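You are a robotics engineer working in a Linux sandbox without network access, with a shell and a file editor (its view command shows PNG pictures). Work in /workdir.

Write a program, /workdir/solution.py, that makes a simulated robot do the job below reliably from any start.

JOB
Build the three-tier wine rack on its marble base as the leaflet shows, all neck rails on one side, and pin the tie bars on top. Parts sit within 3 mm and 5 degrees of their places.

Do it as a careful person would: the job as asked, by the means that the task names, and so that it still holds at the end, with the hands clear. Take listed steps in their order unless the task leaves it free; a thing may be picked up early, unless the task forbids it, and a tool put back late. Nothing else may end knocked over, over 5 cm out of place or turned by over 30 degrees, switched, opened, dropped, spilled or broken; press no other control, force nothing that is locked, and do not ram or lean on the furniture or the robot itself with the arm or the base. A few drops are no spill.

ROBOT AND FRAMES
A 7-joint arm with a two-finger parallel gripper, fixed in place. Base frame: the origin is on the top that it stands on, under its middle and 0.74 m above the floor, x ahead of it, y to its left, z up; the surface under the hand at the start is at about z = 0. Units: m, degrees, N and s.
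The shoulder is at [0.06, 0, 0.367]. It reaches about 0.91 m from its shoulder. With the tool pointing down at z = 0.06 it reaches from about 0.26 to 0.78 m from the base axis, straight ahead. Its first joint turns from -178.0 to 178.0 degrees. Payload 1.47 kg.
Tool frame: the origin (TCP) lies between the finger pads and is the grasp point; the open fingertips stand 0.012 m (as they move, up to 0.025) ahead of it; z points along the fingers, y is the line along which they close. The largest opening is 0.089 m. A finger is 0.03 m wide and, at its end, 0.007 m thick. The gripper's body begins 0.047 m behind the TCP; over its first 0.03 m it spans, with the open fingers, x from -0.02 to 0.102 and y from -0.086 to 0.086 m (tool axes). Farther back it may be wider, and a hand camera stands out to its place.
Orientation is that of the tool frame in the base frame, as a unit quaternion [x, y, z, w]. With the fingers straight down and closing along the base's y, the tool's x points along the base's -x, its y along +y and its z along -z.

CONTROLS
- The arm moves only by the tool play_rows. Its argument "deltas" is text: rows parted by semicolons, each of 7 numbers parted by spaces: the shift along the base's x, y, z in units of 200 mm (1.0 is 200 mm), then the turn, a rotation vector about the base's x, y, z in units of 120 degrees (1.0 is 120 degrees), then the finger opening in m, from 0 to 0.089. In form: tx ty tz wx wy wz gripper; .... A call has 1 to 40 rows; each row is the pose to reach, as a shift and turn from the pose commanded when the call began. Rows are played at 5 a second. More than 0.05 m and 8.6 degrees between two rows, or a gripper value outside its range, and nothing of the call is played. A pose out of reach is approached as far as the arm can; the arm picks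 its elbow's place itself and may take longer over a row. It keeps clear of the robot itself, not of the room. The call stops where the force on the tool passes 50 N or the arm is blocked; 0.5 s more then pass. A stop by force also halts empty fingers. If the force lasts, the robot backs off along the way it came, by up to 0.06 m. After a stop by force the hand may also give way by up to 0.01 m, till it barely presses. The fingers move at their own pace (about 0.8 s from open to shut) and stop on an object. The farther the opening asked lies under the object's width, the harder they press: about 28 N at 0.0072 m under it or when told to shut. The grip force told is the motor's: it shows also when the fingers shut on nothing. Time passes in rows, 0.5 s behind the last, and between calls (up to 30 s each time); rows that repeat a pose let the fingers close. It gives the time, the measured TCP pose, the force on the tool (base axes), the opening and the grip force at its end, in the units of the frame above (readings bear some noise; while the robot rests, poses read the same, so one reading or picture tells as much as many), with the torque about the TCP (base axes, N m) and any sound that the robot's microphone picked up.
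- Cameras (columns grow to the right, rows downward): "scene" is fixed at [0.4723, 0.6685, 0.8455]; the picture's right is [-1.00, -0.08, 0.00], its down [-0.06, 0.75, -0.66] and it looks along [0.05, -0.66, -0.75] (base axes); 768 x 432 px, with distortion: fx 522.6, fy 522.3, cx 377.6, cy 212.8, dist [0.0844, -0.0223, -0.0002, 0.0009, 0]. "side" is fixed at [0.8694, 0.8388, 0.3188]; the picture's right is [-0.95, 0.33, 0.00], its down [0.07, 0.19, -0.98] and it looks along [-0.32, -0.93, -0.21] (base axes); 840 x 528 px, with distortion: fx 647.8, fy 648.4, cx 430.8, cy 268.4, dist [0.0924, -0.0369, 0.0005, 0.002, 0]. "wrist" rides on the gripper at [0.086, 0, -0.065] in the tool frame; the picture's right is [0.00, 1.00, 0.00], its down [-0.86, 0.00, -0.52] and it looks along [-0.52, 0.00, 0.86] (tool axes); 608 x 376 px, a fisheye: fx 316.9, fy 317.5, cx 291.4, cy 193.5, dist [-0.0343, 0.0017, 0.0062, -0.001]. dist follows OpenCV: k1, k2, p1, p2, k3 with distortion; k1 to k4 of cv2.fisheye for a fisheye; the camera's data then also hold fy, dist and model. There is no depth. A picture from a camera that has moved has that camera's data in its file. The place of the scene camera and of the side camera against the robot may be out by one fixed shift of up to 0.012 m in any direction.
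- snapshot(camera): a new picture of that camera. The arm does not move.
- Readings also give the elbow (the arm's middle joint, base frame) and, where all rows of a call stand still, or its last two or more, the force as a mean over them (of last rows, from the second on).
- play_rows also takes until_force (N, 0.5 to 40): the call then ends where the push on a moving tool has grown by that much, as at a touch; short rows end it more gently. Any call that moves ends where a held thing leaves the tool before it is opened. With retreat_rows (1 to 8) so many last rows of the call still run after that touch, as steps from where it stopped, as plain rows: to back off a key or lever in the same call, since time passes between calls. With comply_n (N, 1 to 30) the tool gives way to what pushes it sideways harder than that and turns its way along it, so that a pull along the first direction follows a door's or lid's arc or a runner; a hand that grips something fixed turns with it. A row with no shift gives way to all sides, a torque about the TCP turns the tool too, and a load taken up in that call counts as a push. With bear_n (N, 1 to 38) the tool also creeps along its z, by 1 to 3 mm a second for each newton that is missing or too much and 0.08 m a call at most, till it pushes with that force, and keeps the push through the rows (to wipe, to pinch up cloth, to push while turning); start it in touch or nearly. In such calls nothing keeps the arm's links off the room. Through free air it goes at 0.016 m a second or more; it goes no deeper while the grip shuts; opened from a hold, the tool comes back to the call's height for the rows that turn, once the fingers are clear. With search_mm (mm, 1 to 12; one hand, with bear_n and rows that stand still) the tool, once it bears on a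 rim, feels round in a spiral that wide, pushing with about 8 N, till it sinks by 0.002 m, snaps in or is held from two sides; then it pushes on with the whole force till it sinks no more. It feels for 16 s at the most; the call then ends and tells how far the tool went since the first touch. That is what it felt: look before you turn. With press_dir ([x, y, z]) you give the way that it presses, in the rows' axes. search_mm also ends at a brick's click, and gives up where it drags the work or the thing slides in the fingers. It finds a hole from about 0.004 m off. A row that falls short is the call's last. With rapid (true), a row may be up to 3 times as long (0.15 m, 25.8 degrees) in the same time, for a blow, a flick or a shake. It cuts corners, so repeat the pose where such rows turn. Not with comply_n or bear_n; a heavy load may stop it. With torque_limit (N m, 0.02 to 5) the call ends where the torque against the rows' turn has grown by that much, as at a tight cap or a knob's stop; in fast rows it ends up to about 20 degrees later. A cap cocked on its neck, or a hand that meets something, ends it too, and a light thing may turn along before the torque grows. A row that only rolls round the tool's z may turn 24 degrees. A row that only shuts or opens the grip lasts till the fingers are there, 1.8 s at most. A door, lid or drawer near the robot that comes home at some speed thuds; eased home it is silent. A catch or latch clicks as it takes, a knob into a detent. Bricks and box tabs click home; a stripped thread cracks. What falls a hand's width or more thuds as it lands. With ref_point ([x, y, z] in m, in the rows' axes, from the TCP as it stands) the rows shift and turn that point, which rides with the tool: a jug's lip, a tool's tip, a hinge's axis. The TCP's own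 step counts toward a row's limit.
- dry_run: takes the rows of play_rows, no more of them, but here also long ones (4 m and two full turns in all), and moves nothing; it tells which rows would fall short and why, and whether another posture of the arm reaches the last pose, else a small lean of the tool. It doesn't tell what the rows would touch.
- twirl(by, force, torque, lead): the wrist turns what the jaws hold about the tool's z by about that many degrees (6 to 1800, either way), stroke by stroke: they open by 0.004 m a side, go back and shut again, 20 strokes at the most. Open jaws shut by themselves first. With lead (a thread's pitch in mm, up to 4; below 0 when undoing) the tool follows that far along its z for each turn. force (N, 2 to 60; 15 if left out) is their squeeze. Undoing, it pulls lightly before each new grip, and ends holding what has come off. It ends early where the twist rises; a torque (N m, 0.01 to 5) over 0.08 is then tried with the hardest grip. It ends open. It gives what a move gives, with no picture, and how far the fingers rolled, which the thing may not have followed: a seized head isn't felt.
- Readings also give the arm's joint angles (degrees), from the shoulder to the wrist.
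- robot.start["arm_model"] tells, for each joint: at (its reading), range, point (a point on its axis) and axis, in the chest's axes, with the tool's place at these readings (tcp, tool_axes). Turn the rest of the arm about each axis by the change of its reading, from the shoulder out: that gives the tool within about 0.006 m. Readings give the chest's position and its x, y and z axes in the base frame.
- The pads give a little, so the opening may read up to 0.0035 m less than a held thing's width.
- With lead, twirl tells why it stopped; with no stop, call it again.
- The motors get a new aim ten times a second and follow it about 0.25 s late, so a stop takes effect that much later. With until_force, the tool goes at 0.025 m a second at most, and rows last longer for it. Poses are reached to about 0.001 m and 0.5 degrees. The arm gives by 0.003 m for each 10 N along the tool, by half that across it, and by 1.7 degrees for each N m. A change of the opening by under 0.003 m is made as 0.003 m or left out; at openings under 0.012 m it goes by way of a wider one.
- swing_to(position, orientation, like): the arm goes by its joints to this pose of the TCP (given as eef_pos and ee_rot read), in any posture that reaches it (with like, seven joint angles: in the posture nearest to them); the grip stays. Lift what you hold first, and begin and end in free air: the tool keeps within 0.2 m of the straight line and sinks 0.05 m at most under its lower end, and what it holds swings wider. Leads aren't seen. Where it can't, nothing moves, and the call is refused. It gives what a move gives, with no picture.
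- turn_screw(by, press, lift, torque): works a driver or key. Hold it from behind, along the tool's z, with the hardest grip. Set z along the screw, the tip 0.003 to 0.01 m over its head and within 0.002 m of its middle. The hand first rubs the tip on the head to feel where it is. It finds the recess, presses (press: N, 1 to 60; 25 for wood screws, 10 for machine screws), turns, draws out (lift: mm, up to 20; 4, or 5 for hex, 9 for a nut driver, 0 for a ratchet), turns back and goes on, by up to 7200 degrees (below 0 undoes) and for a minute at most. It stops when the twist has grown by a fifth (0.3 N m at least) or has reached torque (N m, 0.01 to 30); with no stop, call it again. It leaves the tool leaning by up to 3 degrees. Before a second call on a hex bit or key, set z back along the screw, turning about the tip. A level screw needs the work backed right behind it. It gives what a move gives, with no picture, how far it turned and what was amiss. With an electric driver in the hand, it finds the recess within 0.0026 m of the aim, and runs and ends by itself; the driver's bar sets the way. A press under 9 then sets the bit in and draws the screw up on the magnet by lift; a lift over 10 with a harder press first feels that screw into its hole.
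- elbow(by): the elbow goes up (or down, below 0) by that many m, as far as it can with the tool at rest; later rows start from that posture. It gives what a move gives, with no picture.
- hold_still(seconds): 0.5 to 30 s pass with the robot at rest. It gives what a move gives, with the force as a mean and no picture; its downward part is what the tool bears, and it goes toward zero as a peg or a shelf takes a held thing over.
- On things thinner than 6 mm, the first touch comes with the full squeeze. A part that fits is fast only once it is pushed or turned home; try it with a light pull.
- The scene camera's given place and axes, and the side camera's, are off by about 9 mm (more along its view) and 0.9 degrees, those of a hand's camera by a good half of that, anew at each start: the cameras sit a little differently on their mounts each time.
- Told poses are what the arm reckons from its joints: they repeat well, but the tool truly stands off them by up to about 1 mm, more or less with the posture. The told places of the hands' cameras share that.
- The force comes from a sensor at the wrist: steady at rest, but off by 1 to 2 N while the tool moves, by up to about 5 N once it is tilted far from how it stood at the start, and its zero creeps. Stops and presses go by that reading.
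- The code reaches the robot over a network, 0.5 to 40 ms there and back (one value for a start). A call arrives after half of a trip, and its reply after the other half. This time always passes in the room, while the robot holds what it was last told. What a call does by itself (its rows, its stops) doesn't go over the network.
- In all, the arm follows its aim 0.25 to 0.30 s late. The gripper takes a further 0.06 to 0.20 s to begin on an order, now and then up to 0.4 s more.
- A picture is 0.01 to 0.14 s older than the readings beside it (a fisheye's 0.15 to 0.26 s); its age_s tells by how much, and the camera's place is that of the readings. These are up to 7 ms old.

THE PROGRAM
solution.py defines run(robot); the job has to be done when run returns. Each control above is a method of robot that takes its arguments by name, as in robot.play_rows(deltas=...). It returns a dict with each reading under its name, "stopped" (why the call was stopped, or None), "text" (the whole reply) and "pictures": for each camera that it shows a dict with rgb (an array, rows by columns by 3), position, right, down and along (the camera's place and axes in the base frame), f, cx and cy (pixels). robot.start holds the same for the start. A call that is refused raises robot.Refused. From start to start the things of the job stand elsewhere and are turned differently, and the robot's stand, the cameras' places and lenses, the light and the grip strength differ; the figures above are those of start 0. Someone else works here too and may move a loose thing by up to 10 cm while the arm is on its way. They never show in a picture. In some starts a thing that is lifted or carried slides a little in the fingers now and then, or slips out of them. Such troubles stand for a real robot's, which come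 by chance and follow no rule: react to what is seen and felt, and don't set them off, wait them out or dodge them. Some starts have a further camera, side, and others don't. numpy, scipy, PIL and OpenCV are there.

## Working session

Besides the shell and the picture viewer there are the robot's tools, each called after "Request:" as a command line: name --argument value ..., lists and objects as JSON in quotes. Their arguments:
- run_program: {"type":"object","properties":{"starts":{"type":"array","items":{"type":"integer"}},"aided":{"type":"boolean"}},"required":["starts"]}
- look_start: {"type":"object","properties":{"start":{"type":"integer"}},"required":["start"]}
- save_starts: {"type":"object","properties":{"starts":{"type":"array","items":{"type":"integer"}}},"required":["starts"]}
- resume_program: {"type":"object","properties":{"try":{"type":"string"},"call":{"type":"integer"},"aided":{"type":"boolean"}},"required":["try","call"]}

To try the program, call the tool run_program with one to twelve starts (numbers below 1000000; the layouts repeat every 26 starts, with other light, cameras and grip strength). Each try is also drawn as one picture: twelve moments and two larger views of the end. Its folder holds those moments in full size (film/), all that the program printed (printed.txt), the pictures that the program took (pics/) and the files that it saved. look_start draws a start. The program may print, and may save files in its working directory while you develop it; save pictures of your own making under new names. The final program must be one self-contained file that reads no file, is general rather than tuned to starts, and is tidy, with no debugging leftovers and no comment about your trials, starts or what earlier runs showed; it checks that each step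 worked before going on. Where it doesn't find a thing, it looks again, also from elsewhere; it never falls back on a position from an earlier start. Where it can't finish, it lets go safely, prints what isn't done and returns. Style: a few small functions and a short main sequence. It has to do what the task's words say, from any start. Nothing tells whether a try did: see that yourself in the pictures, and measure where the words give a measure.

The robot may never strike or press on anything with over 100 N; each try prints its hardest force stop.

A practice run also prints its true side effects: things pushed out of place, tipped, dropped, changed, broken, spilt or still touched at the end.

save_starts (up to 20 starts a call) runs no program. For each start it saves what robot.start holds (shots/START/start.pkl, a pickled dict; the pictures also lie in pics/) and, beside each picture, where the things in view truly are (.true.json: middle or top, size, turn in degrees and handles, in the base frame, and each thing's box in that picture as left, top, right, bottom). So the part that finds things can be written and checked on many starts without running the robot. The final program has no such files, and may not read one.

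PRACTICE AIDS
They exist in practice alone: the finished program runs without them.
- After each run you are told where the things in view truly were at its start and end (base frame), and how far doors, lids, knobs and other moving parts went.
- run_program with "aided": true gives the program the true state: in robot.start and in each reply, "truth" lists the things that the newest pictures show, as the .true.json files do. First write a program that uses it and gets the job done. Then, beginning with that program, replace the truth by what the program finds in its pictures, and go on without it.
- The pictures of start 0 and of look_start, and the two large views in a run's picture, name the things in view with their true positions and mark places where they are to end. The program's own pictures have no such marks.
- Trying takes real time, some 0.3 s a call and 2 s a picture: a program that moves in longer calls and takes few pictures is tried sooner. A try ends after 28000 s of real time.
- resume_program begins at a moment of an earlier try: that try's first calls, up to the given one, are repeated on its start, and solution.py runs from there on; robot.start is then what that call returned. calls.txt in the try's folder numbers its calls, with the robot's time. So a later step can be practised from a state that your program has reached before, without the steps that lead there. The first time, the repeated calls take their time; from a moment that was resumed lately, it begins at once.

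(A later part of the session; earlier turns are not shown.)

View /workdir/v/a.png

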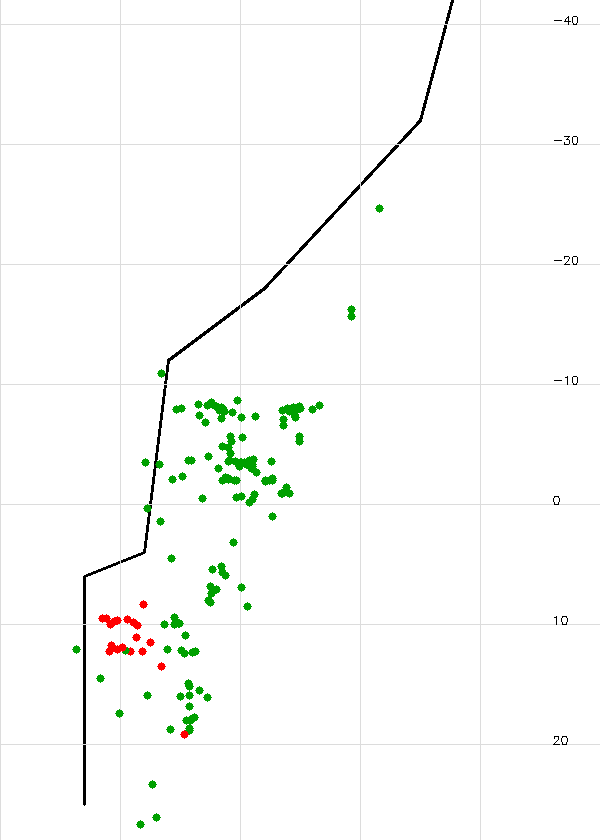

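```bash
cd /workdir && wc -l src/* && cat src/a_base.py src/b_view.py
```

```text
  177 src/a_base.py
   62 src/arm0.py
  146 src/b_view.py
  134 src/c_fit.py
  378 src/d_plan.py
  219 src/e_scene.py
  101 src/f_arm.py
  380 src/g_job.py
  102 src/z_dev.py
 1699 total
"""Builds the three-tier wine rack on its marble base, guided by the wrist camera and by touch."""
from contextlib import suppress
from copy import copy
from dataclasses import dataclass, replace
from functools import cache
from itertools import islice, product, takewhile

import cv2
import numpy as np
from numpy.linalg import inv
from scipy.spatial import cKDTree
from scipy.spatial.transform import Rotation
from scipy.special import expit

MM = 0.001
UP = np.array([0.0, 0.0, 1.0])
FLAT = np.array([1.0, 1.0, 0.0])


class Setback(Exception):
    """A step did not work and may be tried afresh."""


class Lost(Setback):
    """A thing is no longer where it was believed to be."""

    def __init__(self, reason, thing):
        super().__init__(reason)
        self.thing = thing


class Cramped(Setback):
    """The arm has wound itself into a posture in which it cannot go on."""


class Stuck(Exception):
    """The job cannot go on."""


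# ---------------------------------------------------------------- frames

def turn(axis, degrees):
    """Pose turned about its x (0), y (1) or z (2) axis."""
    c, s = np.cos(np.radians(degrees)), np.sin(np.radians(degrees))
    i, j = (axis + 1) % 3, (axis + 2) % 3
    pose = np.eye(4)
    pose[i, i], pose[i, j], pose[j, i], pose[j, j] = c, -s, s, c
    return pose


def shift(offset, axes=np.eye(3)):
    pose = np.eye(4)
    pose[:3, :3], pose[:3, 3] = axes, offset
    return pose


def nudge(step, about=np.zeros(3)):
    """Motion by a shift (step[:3]) and a rotation vector (step[3:]) about a point."""
    return shift(about + step[:3], Rotation.from_rotvec(step[3:]).as_matrix()) @ shift(-about)


def apply(pose, points):
    return np.asarray(points) @ pose[:3, :3].T + pose[:3, 3]


def heading(vector):
    return np.degrees(np.arctan2(vector[1], vector[0]))


def length(vectors):
    return np.linalg.norm(vectors, axis=-1)


def apart(a, b):
    """Distance (m) and angle (degrees) between two poses."""
    cosine = (np.sum(a[:3, :3] * b[:3, :3]) - 1) / 2
    return length(a[:3, 3] - b[:3, 3]), np.degrees(np.arccos(np.clip(cosine, -1, 1)))


# ---------------------------------------------------------------- the parts

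def dense(line, step):
    """The polyline with points at most a step apart."""
    line = np.array(line, float)
    pieces = [np.linspace(a, b, int(length(b - a) / step) + 2)[:-1] for a, b in zip(line, line[1:])]
    return np.concatenate(pieces + [line[-1:]])


def block(size_x, size_y, height, step=8):
    """Shapes are stacks of closed rings, sized in mm, with the origin in the middle of the foot."""
    ring = dense(np.array([(-1, -1), (1, -1), (1, 1), (-1, 1), (-1, -1)]) * [size_x / 2, size_y / 2], step)
    return MM * np.array([np.insert(ring, 2, z, axis=1) for z in (0, height)])


def lathe(*profile):
    angle = np.linspace(0, 2 * np.pi, 25)
    return MM * np.array([np.c_[r * np.cos(angle), r * np.sin(angle), 0 * angle + z] for r, z in dense(profile, 12)])


def rail(half_notch, depth):
    """A rail's shape and its notched top face."""
    radius = (half_notch ** 2 + depth ** 2) / (2 * depth)
    x = np.linspace(-half_notch, half_notch, 13)
    z = 40 - depth + radius - np.sqrt(radius ** 2 - x ** 2)
    top = dense([(-118, 40), *zip(x - 43, z), *zip(x + 43, z), (118, 40)], 8)
    side = np.r_[top, dense([(118, 40), (118, 0), (-118, 0), (-118, 40)], 8)]
    rings = MM * np.array([np.insert(side, 1, y, axis=1) for y in (-11, 11)])
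    return rings, rings[:, :len(top)].swapaxes(0, 1)


class Kind:
    """A sort of part; its face is the surface whose outline shows best while it stands upright."""

    def __init__(self, name, colour, rings, face=None, holes=(), is_round=False):
        self.name, self.colour, self.rings, self.is_round = name, colour, rings, is_round
        self.face = rings if face is None else face
        self.size = np.ptp(rings, axis=(0, 1))
        self.holes = np.array([(x * MM, 0, self.size[2]) for x in holes])


BASE = Kind('marble base', 'pale', block(260, 160, 20), block(259, 159, 18.9)[1:])
HOLDER = Kind('post holder', 'wood', block(200, 148, 22), block(200, 148, 22)[1:])
NECK = Kind('neck rail', 'wood', *rail(15, 10), holes=(-102, 102))
BELLY = Kind('belly rail', 'wood', *rail(35, 22), holes=(-102, 102))
BAR = Kind('tie bar', 'brown', block(138, 24, 14), holes=(-55, 55))
POST = Kind('post', 'black', lathe((2.8, 0), (5, 3), (5, 15), (11, 15), (11, 77), (5, 77), (5, 89), (2.8, 92)),
            is_round=True)
PIN = Kind('pin', 'brass', lathe((2.8, 0), (5, 3), (5, 29.5), (10.5, 29.5), (10.5, 40.5), (7.2, 44)), is_round=True)
LEAFLET = Kind('leaflet', 'pale', block(420, 302, 2))
WALL = Kind('wall', 'pale', block(1000, 4000, 2000, 500))
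SILL = Kind('window sill', 'pale', block(1054, 4000, 45, 500))
RIM = lathe((5.4, 0))[0]
SOCKETS = MM * np.array(list(product((-78, -26, 26, 78), (-52, 0, 52), (7,))))


@dataclass(eq=False)
class Thing:
    kind: Kind
    pose: np.ndarray

    @property
    def points(self):
        return apply(self.pose, self.kind.rings).reshape(-1, 3)

    @property
    def middle(self):
        return apply(self.pose, UP * self.kind.size[2] / 2)

    @property
    def top(self):
        return self.points[:, 2].max()

    @property
    def bottom(self):
        return self.points[:, 2].min()

    @property
    def long_axis(self):
        return self.pose[:3, np.argmax(self.kind.size)]

    @property
    def upright(self):
        return self.pose[2, 2] > 0.8

    @property
    def figure(self):
        """The shape that pictures are compared with, in the thing's own frame."""
        return self.kind.face if self.upright else self.kind.rings

    def is_under(self, place):
        return (np.abs(apply(inv(self.pose), place)) < self.kind.size / 2)[:2].all()

    def bears(self, other):
        """Whether the other thing stands on this one or sticks in it."""
        return self.upright and self.is_under(other.middle) and other.bottom - 0.003 < self.top < other.top - 0.005


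# ---------------------------------------------------------------- pictures

# A finger's inner and outer face at each z of the tool frame, in mm.
FINGER = ((0, 7, 25), (0, 7, 16), (0, 7, 6), (0, 12, 4), (0, 14, -12), (4, 22, -18), (4, 35, -32), (4, 43, -62))
# The gamma and the colour mixes that fall most sharply at the edge of each material.
CONTRASTS = {'pale': (1.7, [(1, 0, 0)]), 'wood': (1.7, [(1, 0, -1)]), 'brown': (1.7, [(1.5, -0.8, -1), (0, -0.7, 0)]),
             'brass': (0.6, [(0.3, 0.5, -1)]), 'black': (1.7, [(-0.4, -0.4, -0.2)])}
ON_TABLE = np.diag([0.02, 0.02, 0, 0, 0, 0.1])
SLIGHTLY = np.diag([0.003, 0.003, 0.003, 0.03, 0.03, 0.03])
FIXED = np.zeros((6, 6))
FROM_NEAR, FROM_AFAR = (8, 5, 3, 2), (16, 12, 8, 5, 3, 2, 2)  # how many pixels off each round of a fit looks for edges


def fingers(opening):
    """The shapes of both fingers in the tool frame."""
    drawn_back = 0.055 - np.sqrt(0.055 ** 2 - (opening / 2 - 0.009) ** 2)
    rings = MM * np.array([[(-15, a, z), (-15, b, z), (15, b, z), (15, a, z), (-15, a, z)] for a, b, z in FINGER])
    rings += [0, opening / 2, -drawn_back]
    return rings, rings * [1, -1, 1]


def sample(image, pixels):
    """The image's values at an array of pixel positions."""
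    shape = pixels.shape[:-1]
    grid = np.float32(pixels).reshape(shape[0], -1, 2)
    return cv2.remap(image, grid, None, cv2.INTER_LINEAR).reshape(shape + image.shape[2:])


def paint(canvas, rings):
    """Fills the silhouette of a shape whose rings are given in pixels."""
    rings = np.int32(np.round(rings * 16))
    quads = np.stack([rings[:-1, :-1], rings[:-1, 1:], rings[1:, 1:], rings[1:, :-1]], 2).reshape(-1, 4, 2)
    for polygon in (rings[0], rings[-1], *quads):
        cv2.fillPoly(canvas, [polygon], 1, shift=4)
    return canvas


def grow(mask, cells):
    return cv2.dilate(np.uint8(mask), cv2.getStructuringElement(cv2.MORPH_ELLIPSE, (2 * cells + 1,) * 2))


def tones(rgb):
    """Lightness, warmth and greenness on a log scale."""
    red, green, blue = np.moveaxis(np.log(rgb + 6), -1, 0)
    return np.stack([green, red - blue, green - (red + blue) / 2], -1)


class Camera:
    """What all wrist pictures share: the table's tones, the correction of the mount and the things that may hide others."""

    def __init__(self, picture):
        found = tones(cv2.blur(np.float32(picture['rgb']), (5, 5))).reshape(-1, 3)
        found = found[found[:, 0] > 3.9]
        self.table = np.median(found[found[:, 1] < np.percentile(found[:, 1], 5) + 0.17], 0)
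        self.mount, self.crowd = np.eye(4), lambda thing: []


class View:
    """One picture of the wrist camera."""

    def __init__(self, camera, picture, tool, opening):
        self.camera, self.tool, self.opening = camera, tool, opening
        axes = np.array([picture['right'], picture['down'], picture['along']]).T
        self.told = shift(picture['position'], Rotation.from_matrix(axes).as_matrix())
        self.focus = np.array([picture['f'], picture['fy']])
        self.centre = np.array([picture['cx'], picture['cy']])
        self.angles = np.linspace(0, 1.5, 300)
        self.radii = self.angles * np.polyval([*picture['dist'][::-1], 1], self.angles ** 2)
        self.rgb = cv2.GaussianBlur(np.float32(picture['rgb']), (0, 0), 0.6)
        self.mask()

    @property
    def pose(self):
        return self.told @ self.camera.mount

    def mask(self):
        """Blanks out the rim of the lens and the fingers."""
        rows, columns = np.indices(self.rgb.shape[:2])
        hidden = np.uint8(np.hypot(columns - self.centre[0], rows - self.centre[1]) > 1.01 * self.focus[0])
        hidden[[0, -1]] = hidden[:, [0, -1]] = 1
        for finger in fingers(self.opening):
            paint(hidden, self.project(apply(self.tool, finger)))
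        self.sight = 1 - grow(hidden, 5)

    def project(self, points):
        local = apply(inv(self.pose), points)
        off_axis = length(local[..., :2]) + 1e-12
        radius = np.interp(np.arctan2(off_axis, local[..., 2]), self.angles, self.radii)
        return self.centre + self.focus * local[..., :2] * (radius / off_axis)[..., None]

    def in_sight(self, pixels):
        return sample(self.sight, pixels) > 0

    def sight_down_to(self, z):
        """The pixels in sight that no known thing above this height takes up."""
        hidden = 1 - self.sight
        for thing in self.camera.crowd(None):
            if thing.top > z and apply(inv(self.pose), thing.points)[:, 2].min() > 0:
                paint(hidden, self.project(apply(thing.pose, thing.kind.rings)))
        return 1 - hidden

    def unhidden(self, points, thing):
        """Which of the thing's points do not lie behind the box of another one."""
        clear = np.ones(len(points), bool)
        for other in self.camera.crowd(thing):
            start = (points - other.middle) @ other.pose[:3, :3]
            way = (self.told[:3, 3] - points) @ other.pose[:3, :3] + 1e-9
            middle, half = -start / way, np.abs(other.kind.size / 2 / way)
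            clear &= (middle - half).max(1, initial=0) > (middle + half).min(1, initial=1)
        return clear

    def likeness(self, colour, pixels):
        """From 0 to 1, how well these pixels suit a material."""
        light, warm, green = np.moveaxis(tones(sample(self.rgb, pixels)) - self.camera.table, -1, 0)
        table = expit((0.2 - warm) / 0.03) * expit((0.45 - light) / 0.05) * expit((0.08 - green) / 0.015)
        black = expit((-0.4 - light) / 0.1) * expit((0.58 - warm) / 0.04)
        brown = expit((-0.03 - green) / 0.01) * expit((0.15 - light) / 0.08)
        others = {'pale': expit((light + 0.1) / 0.08) * expit((0.54 - warm) / 0.03),
                  'wood': expit((warm - 0.53) / 0.04) * expit(green / 0.012) * expit((light + 0.5) / 0.2),
                  'brass': (1 - black) * (1 - brown) * (0.5 + 0.5 * expit((warm - 0.8) / 0.05)),
                  'brown': brown, 'black': black}
        return table if colour == 'table' else (1 - table) * others[colour]


def outline(view, thing, zoom=4):
    """Pixels in sight along the thing's expected outline and holes, their outward normals and their points in space."""
    points = apply(thing.pose, thing.figure)
    pixels = view.project(points)
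    low, high = np.clip([pixels.min((0, 1)) - 2, pixels.max((0, 1)) + 2], 0, view.rgb.shape[1::-1])
    canvas = paint(np.zeros(np.int32((high - low) * zoom + 1)[::-1], np.uint8), (pixels - low) * zoom)
    points = points.reshape(-1, 3)
    for hole in thing.kind.holes if thing.upright else ():
        rim = apply(thing.pose, hole + RIM)
        cv2.fillPoly(canvas, [np.int32((view.project(rim) - low) * zoom * 16)], 0, shift=4)
        points = np.r_[points, rim]
    lines = [c[:, 0] for c in cv2.findContours(canvas, cv2.RETR_LIST, cv2.CHAIN_APPROX_NONE)[0] if len(c) > 30]
    if not lines:
        return np.zeros((0, 2)), np.zeros((0, 2)), np.zeros((0, 3))
    edge = np.concatenate([c[::6] for c in lines]) / zoom + low
    along = np.concatenate([(np.roll(c, -5, 0) - np.roll(c, 5, 0))[::6] for c in lines])
    normals = along[:, ::-1] * [-1, 1] / np.maximum(length(along), 1)[:, None]
    points = points[cKDTree(view.project(points)).query(edge)[1]]
    seen = view.in_sight(edge) & view.unhidden(points, thing)
    return edge[seen], normals[seen], points[seen]
```

```bash
cd /workdir && cat src/c_fit.py src/d_plan.py
```

```text
def edges(view, thing, reach):
    """For each outline point: its place, its normal and how many pixels out the pictured edge lies (nan if none)."""
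    pixels, normals, points = outline(view, thing)
    if not len(pixels):
        return points, normals, np.zeros(0)
    steps, out = np.arange(-reach, reach + 0.1, 0.5), normals[:, None]
    line = pixels[:, None] + steps[:, None] * out
    inner, outer = sample(view.rgb, line - 0.75 * out), sample(view.rgb, line + 0.75 * out)
    gamma, mixes = CONTRASTS[thing.kind.colour]
    fall = np.inner(inner ** gamma - outer ** gamma, mixes).max(-1)
    fall /= gamma * (inner.mean((1, 2))[:, None] + 1) ** (gamma - 1)
    before, here, after = fall[:, :-2], fall[:, 1:-1], fall[:, 2:]
    plausible = (0.15 + view.likeness(thing.kind.colour, line - 2 * out)) * (1 - 0.5 * (steps / reach) ** 2)
    merit = here * (here > before) * (here >= after) * plausible[:, 1:-1]
    best = np.arange(len(merit)), merit.argmax(1)
    offsets = steps[best[1] + 1] + 0.25 * (after - before)[best] / np.maximum((2 * here - before - after)[best], 1e-6)
    return points, normals, np.where(merit[best] > 4, offsets, np.nan)


def fit(views, groups, reaches=FROM_NEAR, freedom=ON_TABLE, mount_freedom=FIXED):
    """Moves each rigid group of things, and the camera's mount, until the outlines lie on the pictured edges."""
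    moved = np.zeros(6 * len(groups) + 6)
    for reach in reaches:
        stiffness, pull = np.eye(len(moved)), -moved
        pivots = [np.mean([thing.middle for thing in group], 0) for group in groups]
        for view, (k, group) in product(views, enumerate(groups)):
            points, normals, offsets = map(np.concatenate, zip(*(edges(view, thing, reach) for thing in group)))
            points, normals, offsets = (a[np.isfinite(offsets)] for a in (points, normals, offsets))
            flow = (view.project(points[:, None] + 1e-5 * np.eye(3)) - view.project(points)[:, None]) / 1e-5
            slope = np.sum(flow * normals[:, None], -1)
            axes, eye = view.pose[:3, :3], view.pose[:3, 3]
            rows = np.c_[np.c_[slope, np.cross(points - pivots[k], slope)] @ freedom,
                         -np.c_[slope @ axes, np.cross(points - eye, slope) @ axes] @ mount_freedom]
            weighted = 0.04 * rows.T / (1 + (offsets / (0.3 * reach)) ** 2)
            columns = np.r_[6 * k:6 * k + 6, -6:0]
            stiffness[np.ix_(columns, columns)] += weighted @ rows
            pull[columns] += weighted @ offsets
        step = np.linalg.solve(stiffness, pull)
        moved += step
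        for group, pivot, own in zip(groups, pivots, step.reshape(-1, 6)):
            for thing in group:
                thing.pose = nudge(freedom @ own, pivot) @ thing.pose
        views[0].camera.mount = views[0].camera.mount @ nudge(mount_freedom @ step[-6:])


def match(views, thing, trust=0):
    """Share of the thing's outline that lies on pictured edges; it tends to the trust where little is in sight."""
    offsets = np.concatenate([edges(view, thing, 3)[2] for view in views])
    return (np.sum(np.abs(offsets) < 1.2) + 10 * trust) / (len(offsets) + 10)


def measure(views, group, freedom):
    """The motion that would take a rigid group of things to where the views show it."""
    believed = [thing.pose for thing in group]
    fit(views, [group], freedom=freedom)
    motion = group[0].pose @ inv(believed[0])
    for thing, pose in zip(group, believed):
        thing.pose = pose
    return motion


def locate(views, thing, freedom, reaches=FROM_NEAR, trust=0):
    """The thing as the views show it, and how well that matches.

    Long edges look alike all along, so a level thing that matches poorly is also tried shifted lengthwise.
    """
    believed, axis, options = thing.pose, thing.long_axis, []
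    for offset in (0, 5, -5, 10, -10, 15, -15, 20, -20):
        thing.pose = shift(offset * MM * axis) @ believed
        fit(views, [[thing]], reaches, freedom)
        options.append((match(views, thing) - 0.07 * bool(offset), replace(thing), match(views, thing, trust)))
        if options[0][0] > 0.85 or abs(axis[2]) > 0.5:
            break
    thing.pose = believed
    return max(options, key=lambda option: option[0])[1:]


def is_in_place(views, thing, trust=1):
    seen, score = locate(views, thing, SLIGHTLY / 2, trust=trust)
    return score > 0.42 and length(seen.middle - thing.middle) < 0.004


def is_gone(view, thing):
    """Whether the view shows bare table where the thing ought to be; a black thing takes on the table's tint itself."""
    half = UP * thing.kind.size / 2
    pixels = view.project(apply(thing.pose, half + (thing.figure - half) * (1 - 0.012 / thing.kind.size)))
    seen = view.in_sight(pixels)
    bare = np.sum(view.likeness('table', pixels)[seen] > 0.5)
    return thing.kind.colour != 'black' and bare > 0.22 * seen.sum() + 0.04 * seen.size


def level_grid(centre, half, z, cell):
    axis = np.arange(-half, half, cell)
    return np.stack(np.meshgrid(centre[0] + axis, centre[1] + axis, z), -1)[:, :, 0]


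def find_hole(view, place):
    """The middle of a tie bar's hole near a place, or None."""
    grid = level_grid(place, 0.02, place[2], 0.00025)
    light, radii = tones(sample(view.rgb, view.project(grid)))[..., 0], length(grid - place)[48:113, 48:113]
    scores = cv2.matchTemplate(light, np.float32(radii > 0.0054), cv2.TM_CCOEFF_NORMED, mask=np.uint8(radii < 0.0078))
    _, score, _, (column, row) = cv2.minMaxLoc(np.nan_to_num(scores, posinf=0))
    hole = grid[32 + row, 32 + column]
    return hole if score > 0.7 and view.likeness('brown', view.project(hole + 1.4 * RIM)).mean() > 0.3 else None


def overhead(views, colour, centre, half, z, cell):
    """A level grid and its likeness to the material, with most weight on the views that see a cell squarely."""
    grid, total, weights = level_grid(centre, half, z, cell), 0, 0.003
    for view in views:
        pixels, eye = view.project(grid), view.pose[:3, 3]
        weight = sample(view.sight_down_to(z - 0.004), pixels) * ((eye[2] - z) / length(grid - eye)) ** 6
        total, weights = total + weight * view.likeness(colour, pixels), weights + weight
    return grid, total / weights


def sightings(views, kind, posture, centre, half, count, cell=0.003):
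    """The likeliest places of a kind of thing, found by sweeping its plan over the table."""
    shape = apply(posture, Thing(kind, posture).figure)
    grid, evidence = overhead(views, kind.colour, centre, half, shape[..., 2].max() - 0.008 * kind.is_round, cell)
    radius = length(shape[..., :2]).max()
    middle = int(radius / cell) + 4
    best, best_yaw = np.zeros((2, *evidence.shape))
    for yaw in np.arange(0, 180 if posture[2, 2] > 0.8 else 360, np.degrees(2 * cell / radius)):
        plan = paint(np.zeros((2 * middle + 1,) * 2, np.uint8), apply(turn(2, yaw), shape)[..., :2] / cell + middle)
        ring = grow(plan, 2) - plan
        score = cv2.filter2D(evidence, -1, plan / plan.sum() - ring / ring.sum())
        best_yaw[score > best] = yaw
        best = np.maximum(best, score)
    peaks = np.argwhere((best == cv2.dilate(best, np.ones((9, 9)))) & (best > 0.12))
    peaks = sorted(map(tuple, peaks), key=lambda peak: -best[peak])[:count]
    return [Thing(kind, shift(grid[peak] * FLAT) @ turn(2, best_yaw[peak]) @ posture) for peak in peaks]


# ---------------------------------------------------------------- reach and clearance

SHOULDER = np.array([0.06, 0.0, 0.367])
UPPER_ARM, FOREARM, HAND, WRIST_OFFSET = 0.298, 0.351, 0.247, 0.076
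FOREARM_KINK = 13
FINGERTIP, WIDE_OPEN = 0.025, 0.089
DOWN = turn(0, 180)
NO_LOAD = np.zeros((0, 3))
PLATE = Thing(Kind('mounting plate', 'black', block(440, 356, 36)), shift([-0.08, 0.0425, 0.066]))
PEDESTAL = Thing(Kind('pedestal', 'black', lathe((135, 0), (135, 15)), is_round=True), np.eye(4))


def polar(pose):
    """A tool pose as seen from the first joint: bearing, radius, height, twist and the two parts of the tilt."""
    offset = pose[:3, 3] - SHOULDER
    axes = (turn(2, -heading(offset)) @ pose)[:3, :3]
    tilt = np.array([axes[1, 2], -axes[0, 2], 0])
    tilt *= np.arctan2(length(tilt), -axes[2, 2]) / (length(tilt) + 1e-12)
    twist = heading([axes[0, 0] - axes[1, 1], axes[1, 0] + axes[0, 1]])
    return np.array([heading(offset), length(offset[:2]), pose[2, 3], twist, *tilt[:2]])


def from_polar(bearing, radius, z, twist, tilt_x=0.0, tilt_y=0.0):
    place = nudge(np.array([radius, 0, z, tilt_x, tilt_y, 0]))
    return shift(SHOULDER * FLAT) @ turn(2, bearing) @ place @ turn(2, twist) @ DOWN


def sweep(start, end, step=0.04):
    """Poses round the first joint from one polar pose to another, close enough together to be rows."""
    change = np.abs(end - start)
    way = np.hypot(np.radians(change[0]) * max(start[1], end[1]), length(change[1:3]))
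    tilting = np.degrees(length(change[4:])) + change[3] * max(length(start[4:]), length(end[4:]))
    rotation = np.hypot(np.sum((end - start)[[0, 3]]), tilting) + 0.2 * tilting
    return [from_polar(*q) for q in np.linspace(start, end, int(max(way / step, rotation / 7.8) + 1.999))[1:]]


def route(poses, step=0.04):
    """Rows through these poses."""
    return [row for a, b in zip(poses, poses[1:]) for row in sweep(polar(a), polar(b), step)]


def wrist(pose):
    flange = pose[:3, 3] - HAND * pose[:3, 2]
    inward = pose[:3, :2] @ ((SHOULDER - flange) @ pose[:3, :2])
    return flange + WRIST_OFFSET * inward / length(inward)


def forearm(pose):
    """The wrist's centre, the direction from there to the raised elbow, the wrist's slack and the forearm's roll.

    With the tool in line with the forearm the slack is 1, and the wrist may swing round to any side of the hand.
    """
    centre = wrist(pose)
    span, (outward, sideways) = length(centre - SHOULDER), turn(2, heading(centre - SHOULDER))[:3, :2].T
    cosine = (FOREARM ** 2 + span ** 2 - UPPER_ARM ** 2) / (2 * FOREARM * span)
    slope = np.arccos(min(cosine, 1)) + np.arcsin((SHOULDER - centre)[2] / span)
    bend = heading([pose[:3, 2] @ outward, -pose[2, 2]]) - np.degrees(slope) - FOREARM_KINK
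    roll = heading([max(bend, 0) + 5, np.degrees(pose[:3, 2] @ sideways)])
    return centre, UP * np.sin(slope) - outward * np.cos(slope), max(1 - bend / 20, 0), roll


def strain(pose):
    """A cost for how awkward a pose is for the arm; infinite where it is out of reach."""
    if pose[2, 2] > -0.62:
        return np.inf
    (centre, _, slack, roll), (bearing, _, _, twist, _, _) = forearm(pose), polar(pose)
    span, last_joint = length(centre - SHOULDER), abs(twist + roll + bearing - heading(centre - SHOULDER))
    if not (0.148 < span < 0.641 and slack < 2.1 and abs(twist) < 140 and last_joint < 182 and -150 < bearing < 125):
        return np.inf
    near_limits = np.maximum([15 * (span - 0.61), 5 * (0.21 - span), (last_joint - 145) / 20], 0)
    return near_limits.sum() + 0.2 * (twist / 90) ** 2 + 0.3 * slack


def at_ease(pose, farthest=1.0):
    """The pose drawn in or out until the arm can swing round there, with the wrist no farther out than this."""
    outward = turn(2, polar(pose)[0])[:3, 0]
    for _ in range(4):
        arm = wrist(pose) - SHOULDER
        change = min(np.clip(arm @ outward, 0.25, farthest) - arm @ outward, 0.62 - length(arm))
        pose = shift(change * outward) @ pose
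    return pose


@cache
def hand_balls(opening):
    """The hand as balls (x, y, z, radius) in the tool frame."""
    pads = [(x * MM, y, z, max(-z - 0.015, 0) / 12)
            for finger in fingers(opening) for _, y, z in finger[:, :2].reshape(-1, 3) for x in (-15, -7, 0, 7, 15)]
    camera = product((45, 68, 90), (-30, 0, 30), (-62, -90), (19,))
    body = product((0,), (-18, 0, 18), (-92, -125), (43,))
    neck = product((0,), (0,), (-160, -200, -240), (50,))
    return np.r_[pads, MM * np.array([*camera, *body, *neck])]


def arm_balls(pose, opening):
    """Hand and forearm as balls in the base frame, with the elbow up."""
    (centre, to_elbow, slack, _), hand = forearm(pose), hand_balls(round(opening, 3))
    link = [(*centre + far * to_elbow, 0.085 + min(slack, 1) * (0.2 - far) / 4) for far in (0, 0.06, 0.12, 0.2)]
    return np.r_[np.c_[apply(pose, hand[:, :3]), hand[:, 3]], link]


def largest_patch(mask):
    """The map with only its largest solid patch left."""
    labels = cv2.connectedComponents(cv2.morphologyEx(np.uint8(mask), cv2.MORPH_OPEN, np.ones((3, 3))))[1]
    if not labels.any():
        raise Setback('the table and its leaflet are not in sight')
    return labels == np.bincount(labels[labels > 0]).argmax()


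def find_leaflet(views, places, backward):
    """The leaflet that covers these places on the table and leans back roughly toward this heading."""
    frames = [turn(2, backward - 90 + angle) for angle in range(-15, 16)]
    frame = max(frames, key=lambda turned: np.min((places - places.mean(0)) @ turned[:3, 1]))
    x, y, _ = apply(inv(frame), places).T
    middle = x.min() + LEAFLET.size[0] / 2 if x.mean() > 0 else x.max() - LEAFLET.size[0] / 2
    leaflet = Thing(LEAFLET, frame @ shift([middle, y.min(), 0.0055]) @ turn(0, 62) @ shift([0, LEAFLET.size[1] / 2, 0]))
    fit(views, [[leaflet]], (12, 8, 5, 3, 2))
    return leaflet


class Room:
    """The leaflet, the wall behind it, and maps of the distances to the table's edge and to what is not bare table."""
    HALF, CELL = 1.3, 0.005

    def __init__(self, views, base):
        grid, table = overhead(views, 'table', np.zeros(2), self.HALF, 0, self.CELL)
        pale = overhead(views, 'pale', np.zeros(2), self.HALF, 0, self.CELL)[1]
        bare = largest_patch((table > 0.45) & (length(grid - PLATE.middle) > 0.3))
        corners = cv2.boxPoints(cv2.minAreaRect(cv2.findNonZero(np.uint8(bare))))
        top = cv2.fillConvexPoly(np.zeros(bare.shape, np.uint8), np.int32(corners), 1) > 0
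        paper = largest_patch((pale > 0.3) & (table < 0.04) & ~self.footprint([base]) & (grow(~top, 4) == 0))
        across = min(corners[1] - corners[0], corners[2] - corners[1], key=length)
        across *= np.sign(across @ (grid[paper].mean(0) - grid[top].mean(0))[:2])
        self.leaflet = find_leaflet(views, grid[paper], heading(across))
        self.edge, self.clutter = self.distances(~top), self.distances(table < 0.2)
        depth = np.max(grid[top][:, :2] @ across) / length(across)
        self.wall = Thing(WALL, turn(2, heading(across)) @ shift([depth + 0.01 + WALL.size[0] / 2, 0, 0]))
        self.sill = Thing(SILL, shift(0.347 * UP) @ self.wall.pose)
        self.failed_poses = []

    def footprint(self, things):
        canvas = np.zeros((round(2 * self.HALF / self.CELL),) * 2, np.uint8)
        for thing in things:
            paint(canvas, (apply(thing.pose, thing.kind.rings)[..., :2] + self.HALF) / self.CELL)
        return grow(canvas, 5) > 0

    def account_for(self, things):
        """Takes known things off the map of clutter, as they will not stay there."""
        self.clutter = self.distances((self.clutter < 0) & ~self.footprint(things))

    def distances(self, mask):
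        return (cv2.distanceTransform(np.uint8(~mask), cv2.DIST_L2, 5) - 0.5) * np.float32(self.CELL)

    def read(self, distances, places):
        return sample(distances, (places[..., :2] + self.HALF) / self.CELL)

    def is_at_hand(self, place):
        return self.read(self.edge, place[None])[0] > 0 and length(place) < 1


class Obstacles:
    """What the arm and its load have to stay clear of: the room, and things as boxes or cylinders."""

    def __init__(self, room, things):
        things = [PLATE, PEDESTAL, room.wall, room.sill, room.leaflet, *things]
        self.axes = np.concatenate([thing.pose[:3, :3] for thing in things], 1)
        self.middles = np.concatenate([thing.middle @ thing.pose[:3, :3] for thing in things])
        self.radii = np.array([thing.kind.size[0] / 2 * thing.kind.is_round for thing in things])
        self.halves = np.concatenate([thing.kind.size / 2 * (UP if thing.kind.is_round else 1) for thing in things])

    def distances(self, points):
        """From each of the points (rows) to each of the things (columns)."""
        beyond = np.maximum(np.abs(points[:, :3] @ self.axes - self.middles) - self.halves, 0) ** 2
        return np.sqrt(np.maximum(np.sqrt(beyond[:, ::3] + beyond[:, 1::3]) - self.radii, 0) ** 2 + beyond[:, 2::3])

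    def clearance(self, pose, opening, load=NO_LOAD):
        """How near the arm comes to anything, with the points of a load in the tool frame."""
        balls = np.r_[arm_balls(pose, opening), np.insert(apply(pose, load), 3, 0, axis=1)]
        return min(np.min(self.distances(balls).T - balls[:, 3]), 1.6 * np.min(balls[:, 2] - balls[:, 3]))


def transit(start, end, obstacles, opening, load):
    """Rows of a way that keeps well clear of the obstacles: a low one, but a high one for a load that may droop."""
    def gap(pose):
        return min(obstacles.clearance(pose, opening, load), 0.025)

    def climb(pose, height):
        steps = [shift(share * max(height - pose[2, 3], 0) * UP) @ pose for share in (0.25, 0.5, 0.75, 1)]
        free = takewhile(lambda step: gap(step) > min(gap(pose), 0), steps)
        return [pose, *(step for step in free if strain(step) < np.inf and gap(step) >= gap(pose))][-1], steps[-1]

    best_cost, best, ideal = np.inf, None, 0.42 if length(load.sum(0)) > 0.07 * len(load) else 0
    for height in np.arange(min(start[2, 3], end[2, 3]), 0.55, 0.025):
        (up, over), (down, across) = climb(start, height), climb(end, height)
        for farthest in (0.62, 0.42, 0.28) if abs(height - ideal) < best_cost else ():
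            corners = [start, up, at_ease(over, farthest), at_ease(across, farthest), down, end]
            gaps = np.array([gap(row) for row in [start] + route(corners, 0.02)])
            cost = abs(height - ideal) + np.sum(0.002 + 5 * (0.025 - gaps))
            if cost < best_cost and gaps.min() > min(0.003, gaps[0], gaps[-1]) - 0.0015:
                best_cost, best = cost, corners
    if best is None:
        raise Setback('there is no clear way')
    return route(best)


# ---------------------------------------------------------------- grasps

LIFT, HOVER, RELEASE = 0.1, 0.045, 0.012
PITCHES = (0, -10, 10, -20, 20, -30, 30, -45, 45)
STEEP_PITCHES = (-65, 65, -85, 85, -110, 110, -135, 135, -170, 170)
ASIDES = [far * turn(2, angle)[:3, 0] for far in (0.04, 0.08) for angle in range(-120, 121, 40)]
STROKES = [0.06 * turn(2, angle)[:3, 0] for angle in range(0, 360, 15)]
SWERVES = [[]] + [[0.022 * UP, 0.035 * UP + aside] for aside in ASIDES] + [[0.012 * UP + aside] for aside in ASIDES]


@dataclass
class Plan:
    cost: float
    grip: np.ndarray  # the tool in the thing's frame
    opening: float
    swerve: list  # the corners of the hand's way in and out, from the grasp
    goal: np.ndarray = None


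def width(kind, grip):
    """How wide a part is between the jaws."""
    return kind.size[2 if abs(grip[2, 1]) > 0.7 else 1]


def rolled(kind, degrees):
    """A part turned about the x axis through its middle."""
    return shift(UP * kind.size / 2) @ turn(0, degrees) @ shift(-UP * kind.size / 2)


@cache
def spins(kind):
    """The turns that leave a kind of part looking the same."""
    turns = [turn(2, angle) for angle in range(0, 360, 15 if kind.is_round else 180)]
    return turns + [spin @ rolled(kind, 180) for spin in turns if kind in (POST, BAR)]


@cache
def grips(kind):
    """Ways to hold a kind of part as (cost, distance from its middle, tool in the part's frame), cheapest first."""
    if kind.is_round:
        spots = [(0, z, 0) for z in {POST: (57, 66), PIN: (37, 33)}[kind]]
        holds = product(PITCHES + STEEP_PITCHES, (0, -8, 8), (3, 5, 9, 17))
    else:
        x, _, z = kind.face[-1 if kind is BAR else ...].reshape(-1, 3).T / MM
        fars = [far for far in (0, 10, 20, 35, 50, 66, 85, 100, 110, 118) if far < x.max() + 1]
        spots = [(place, z[np.abs(x - place) < 16].mean() - (7 if kind is BAR else 10), 0)
                 for far in fars for place in {far, -far}]
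        spots += [(place, z.max() / 2, roll) for far in fars[::3] for place in {far, -far} for roll in (90, 180, 270)
                  if z[np.abs(x - place) < 12].max() > z.max() - 1]
        holds = product(PITCHES, [0], (-1.5, 2, 5, 9, 17))
    ways = [(0.015 * (abs(pitch) + abs(x) + roll + 2 * abs(side)) + 3 / (depth + 4), abs(x) * MM,
             rolled(kind, roll) @ shift([x * MM, 0, max(z, 0.28 * min(abs(pitch), 45)) * MM]) @ DOWN @ turn(1, pitch)
             @ shift([side * MM, 0, depth * MM - FINGERTIP]))
            for (x, z, roll), (pitch, side, depth) in product(spots, holds)]
    return sorted(ways, key=lambda way: way[0])


def crowding(clearance):
    return np.inf if clearance < 0.0018 else 250 * max(0.007 - clearance, 0)


def way_out(thing, pose, swerve):
    """The hand's corner poses from a grasp up into free air."""
    offsets = [np.zeros(3), *swerve]
    offsets.append(offsets[-1] * FLAT + max(LIFT, thing.top + 0.05 - pose[2, 3]) * UP)
    return [shift(offset) @ pose for offset in offsets]


def is_passable(way, opening, load, others, everything):
    """Whether the open hand gets in this way and the load out; going straight up, it may graze what it touches now."""
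    gaps = others.distances(apply(way[0], load)).min(0)
    for step in route(way, 0.025):
        upward = length((step - way[0])[:2, 3]) < MM
        limits = np.where(gaps > 0.004, 0.003, gaps - upward)
        if (strain(step) == np.inf or everything.clearance(step, opening) < 0.0015
                or np.any(others.distances(apply(step, load)).min(0) <= limits)):
            return False
    return True


def can_rise(pose, opening, load, obstacles, margin=0.008):
    """Whether the hand can climb with its load to above the rack, straight up or drawing in."""
    top = shift(max(0.36 - pose[2, 3], 0) * UP) @ pose
    return any(all(strain(step) < np.inf and obstacles.clearance(step, opening, load) > margin
                   for step in route([pose, end], 0.025)) for end in (top, at_ease(top, 0.42)))


def distrust(pose, failed):
    """A cost for hand poses like ones that have failed; infinite after three failures."""
    count = sum(all(np.less(apart(pose, tried), (0.012, 18))) for tried in failed)
    return count if count < 3 else np.inf


def best_pick(thing, grip, others, everything, failed=()):
    """The best plan to take a thing with this grip or a like one, or None."""
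    options = []
    for like in (spin @ grip for spin in spins(thing.kind)):
        pose = thing.pose @ like
        if abs(pose[2, 1]) < 0.7 and (cost := strain(pose)) < np.inf:
            cost += 2 * abs(pose[2, 1]) + distrust(pose, failed)
            options += [(cost + crowding(everything.clearance(pose, opening)), like, opening)
                        for opening in width(thing.kind, grip) + np.array([0.015, 0.01, 0.006])]
    for cost, like, opening in sorted((o for o in options if o[0] < np.inf), key=lambda o: o[0])[:6]:
        load = apply(inv(like), thing.kind.rings.reshape(-1, 3))
        for swerve in SWERVES:
            way = way_out(thing, thing.pose @ like, swerve)
            if is_passable(way, opening, load, others, everything) and can_rise(way[-1], opening, load, others):
                return Plan(cost + 5 * length((way[-1] - way[0])[:2, 3]), like, opening, swerve)
    return None


def best_place(kind, goal, grip, others):
    """(cost, pose of the part) of the best way to set a part down at a goal with this grip."""
    options = []
    for spin in spins(kind):
        poses = [shift(height * UP) @ goal @ spin @ grip for height in (0, HOVER)]
        cost = max(map(strain, poses))
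        if cost < np.inf:
            room = min(others.clearance(pose, width(kind, grip) + spare) for pose in poses for spare in (0, RELEASE))
            options.append((cost + crowding(room) / 8, goal @ spin))
    for cost, pose in sorted(options, key=lambda option: option[0]):
        if cost < np.inf and can_rise(shift(HOVER * UP) @ pose @ grip, width(kind, grip), NO_LOAD, others, 0.003):
            return cost, pose
    return np.inf, None


def plan_move(room, thing, goals, others, off_centre=1.0, bound=np.inf):
    """The cheapest plan that takes a thing to one of the goals, the earlier the better, or None."""
    around, everything, best = Obstacles(room, others), Obstacles(room, [*others, thing]), None
    for cost, distance, grip in grips(thing.kind) if goals and not any(map(thing.bears, others)) else ():
        plan = distance <= off_centre and cost < bound and best_pick(thing, grip, around, everything, room.failed_poses)
        for rank, goal in enumerate(goals if plan else ()):
            total = cost + plan.cost + 0.05 * rank
            if total < bound and (total := total + best_place(thing.kind, goal, grip, around)[0]) < bound:
                best, bound = replace(plan, cost=total, goal=goal), total
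    return best


def fingertip_poses(spot):
    """Poses of the shut hand with its lowest corner on a spot, from upright to leaning far over."""
    for lean, toward, twist in product((0, 0.26, 0.52, 0.78), range(0, 360, 30), sorted(range(-125, 126, 25), key=abs)):
        if lean or not toward:
            pose = from_polar(*polar(shift(spot))[:3], twist, *lean * turn(2, toward)[:2, 0])
            tips = apply(pose, np.concatenate(fingers(0))).reshape(-1, 3)
            yield shift(spot - tips[tips[:, 2] < tips[:, 2].min() + MM].mean(0)) @ pose


def plan_drag(room, thing, others):
    """Both ends of a stroke that draws a thing toward the open, with the fingertips behind it or else on top; or None."""
    around, everything, points = Obstacles(room, others), Obstacles(room, [*others, thing]), thing.points
    top = points[points[:, 2] > points[:, 2].max() - 0.003].mean(0)

    def gaps(stroke):
        return np.minimum(around.distances(points + stroke + 0.004 * UP).min(1), 0.12)

    def openness(stroke):
        return gaps(stroke).mean() + gaps(stroke + 0.12 * UP).mean() - abs(polar(shift(top + stroke))[1] - 0.48) / 2

    for stroke in sorted(STROKES, key=openness, reverse=True):
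        if openness(stroke) > openness(0) and all(gaps(stroke / k).min() > min(gaps(0).min(), 0.004) - MM for k in (1, 2, 4)):
            back = -stroke / length(stroke)
            behind = top * FLAT + (np.max((points - top) @ back) + 0.02) * back + (points[:, 2].min() + 0.004) * UP
            for spot, obstacles in ((behind, everything), (top + 0.006 * back, around)):
                for start in fingertip_poses(spot):
                    end = shift(stroke) @ start
                    way = [shift(HOVER * UP) @ start, start, end, shift(HOVER * UP) @ end]
                    if strain(start) < np.inf and obstacles.clearance(start, 0) > 0.003 and all(
                            strain(step) < np.inf and around.clearance(step, 0) > 0.003 for step in route(way, 0.02)):
                        if all(can_rise(pose, 0, NO_LOAD, around) for pose in way[::3]) and not distrust(start, room.failed_poses):
                            return start, end
    return None
```

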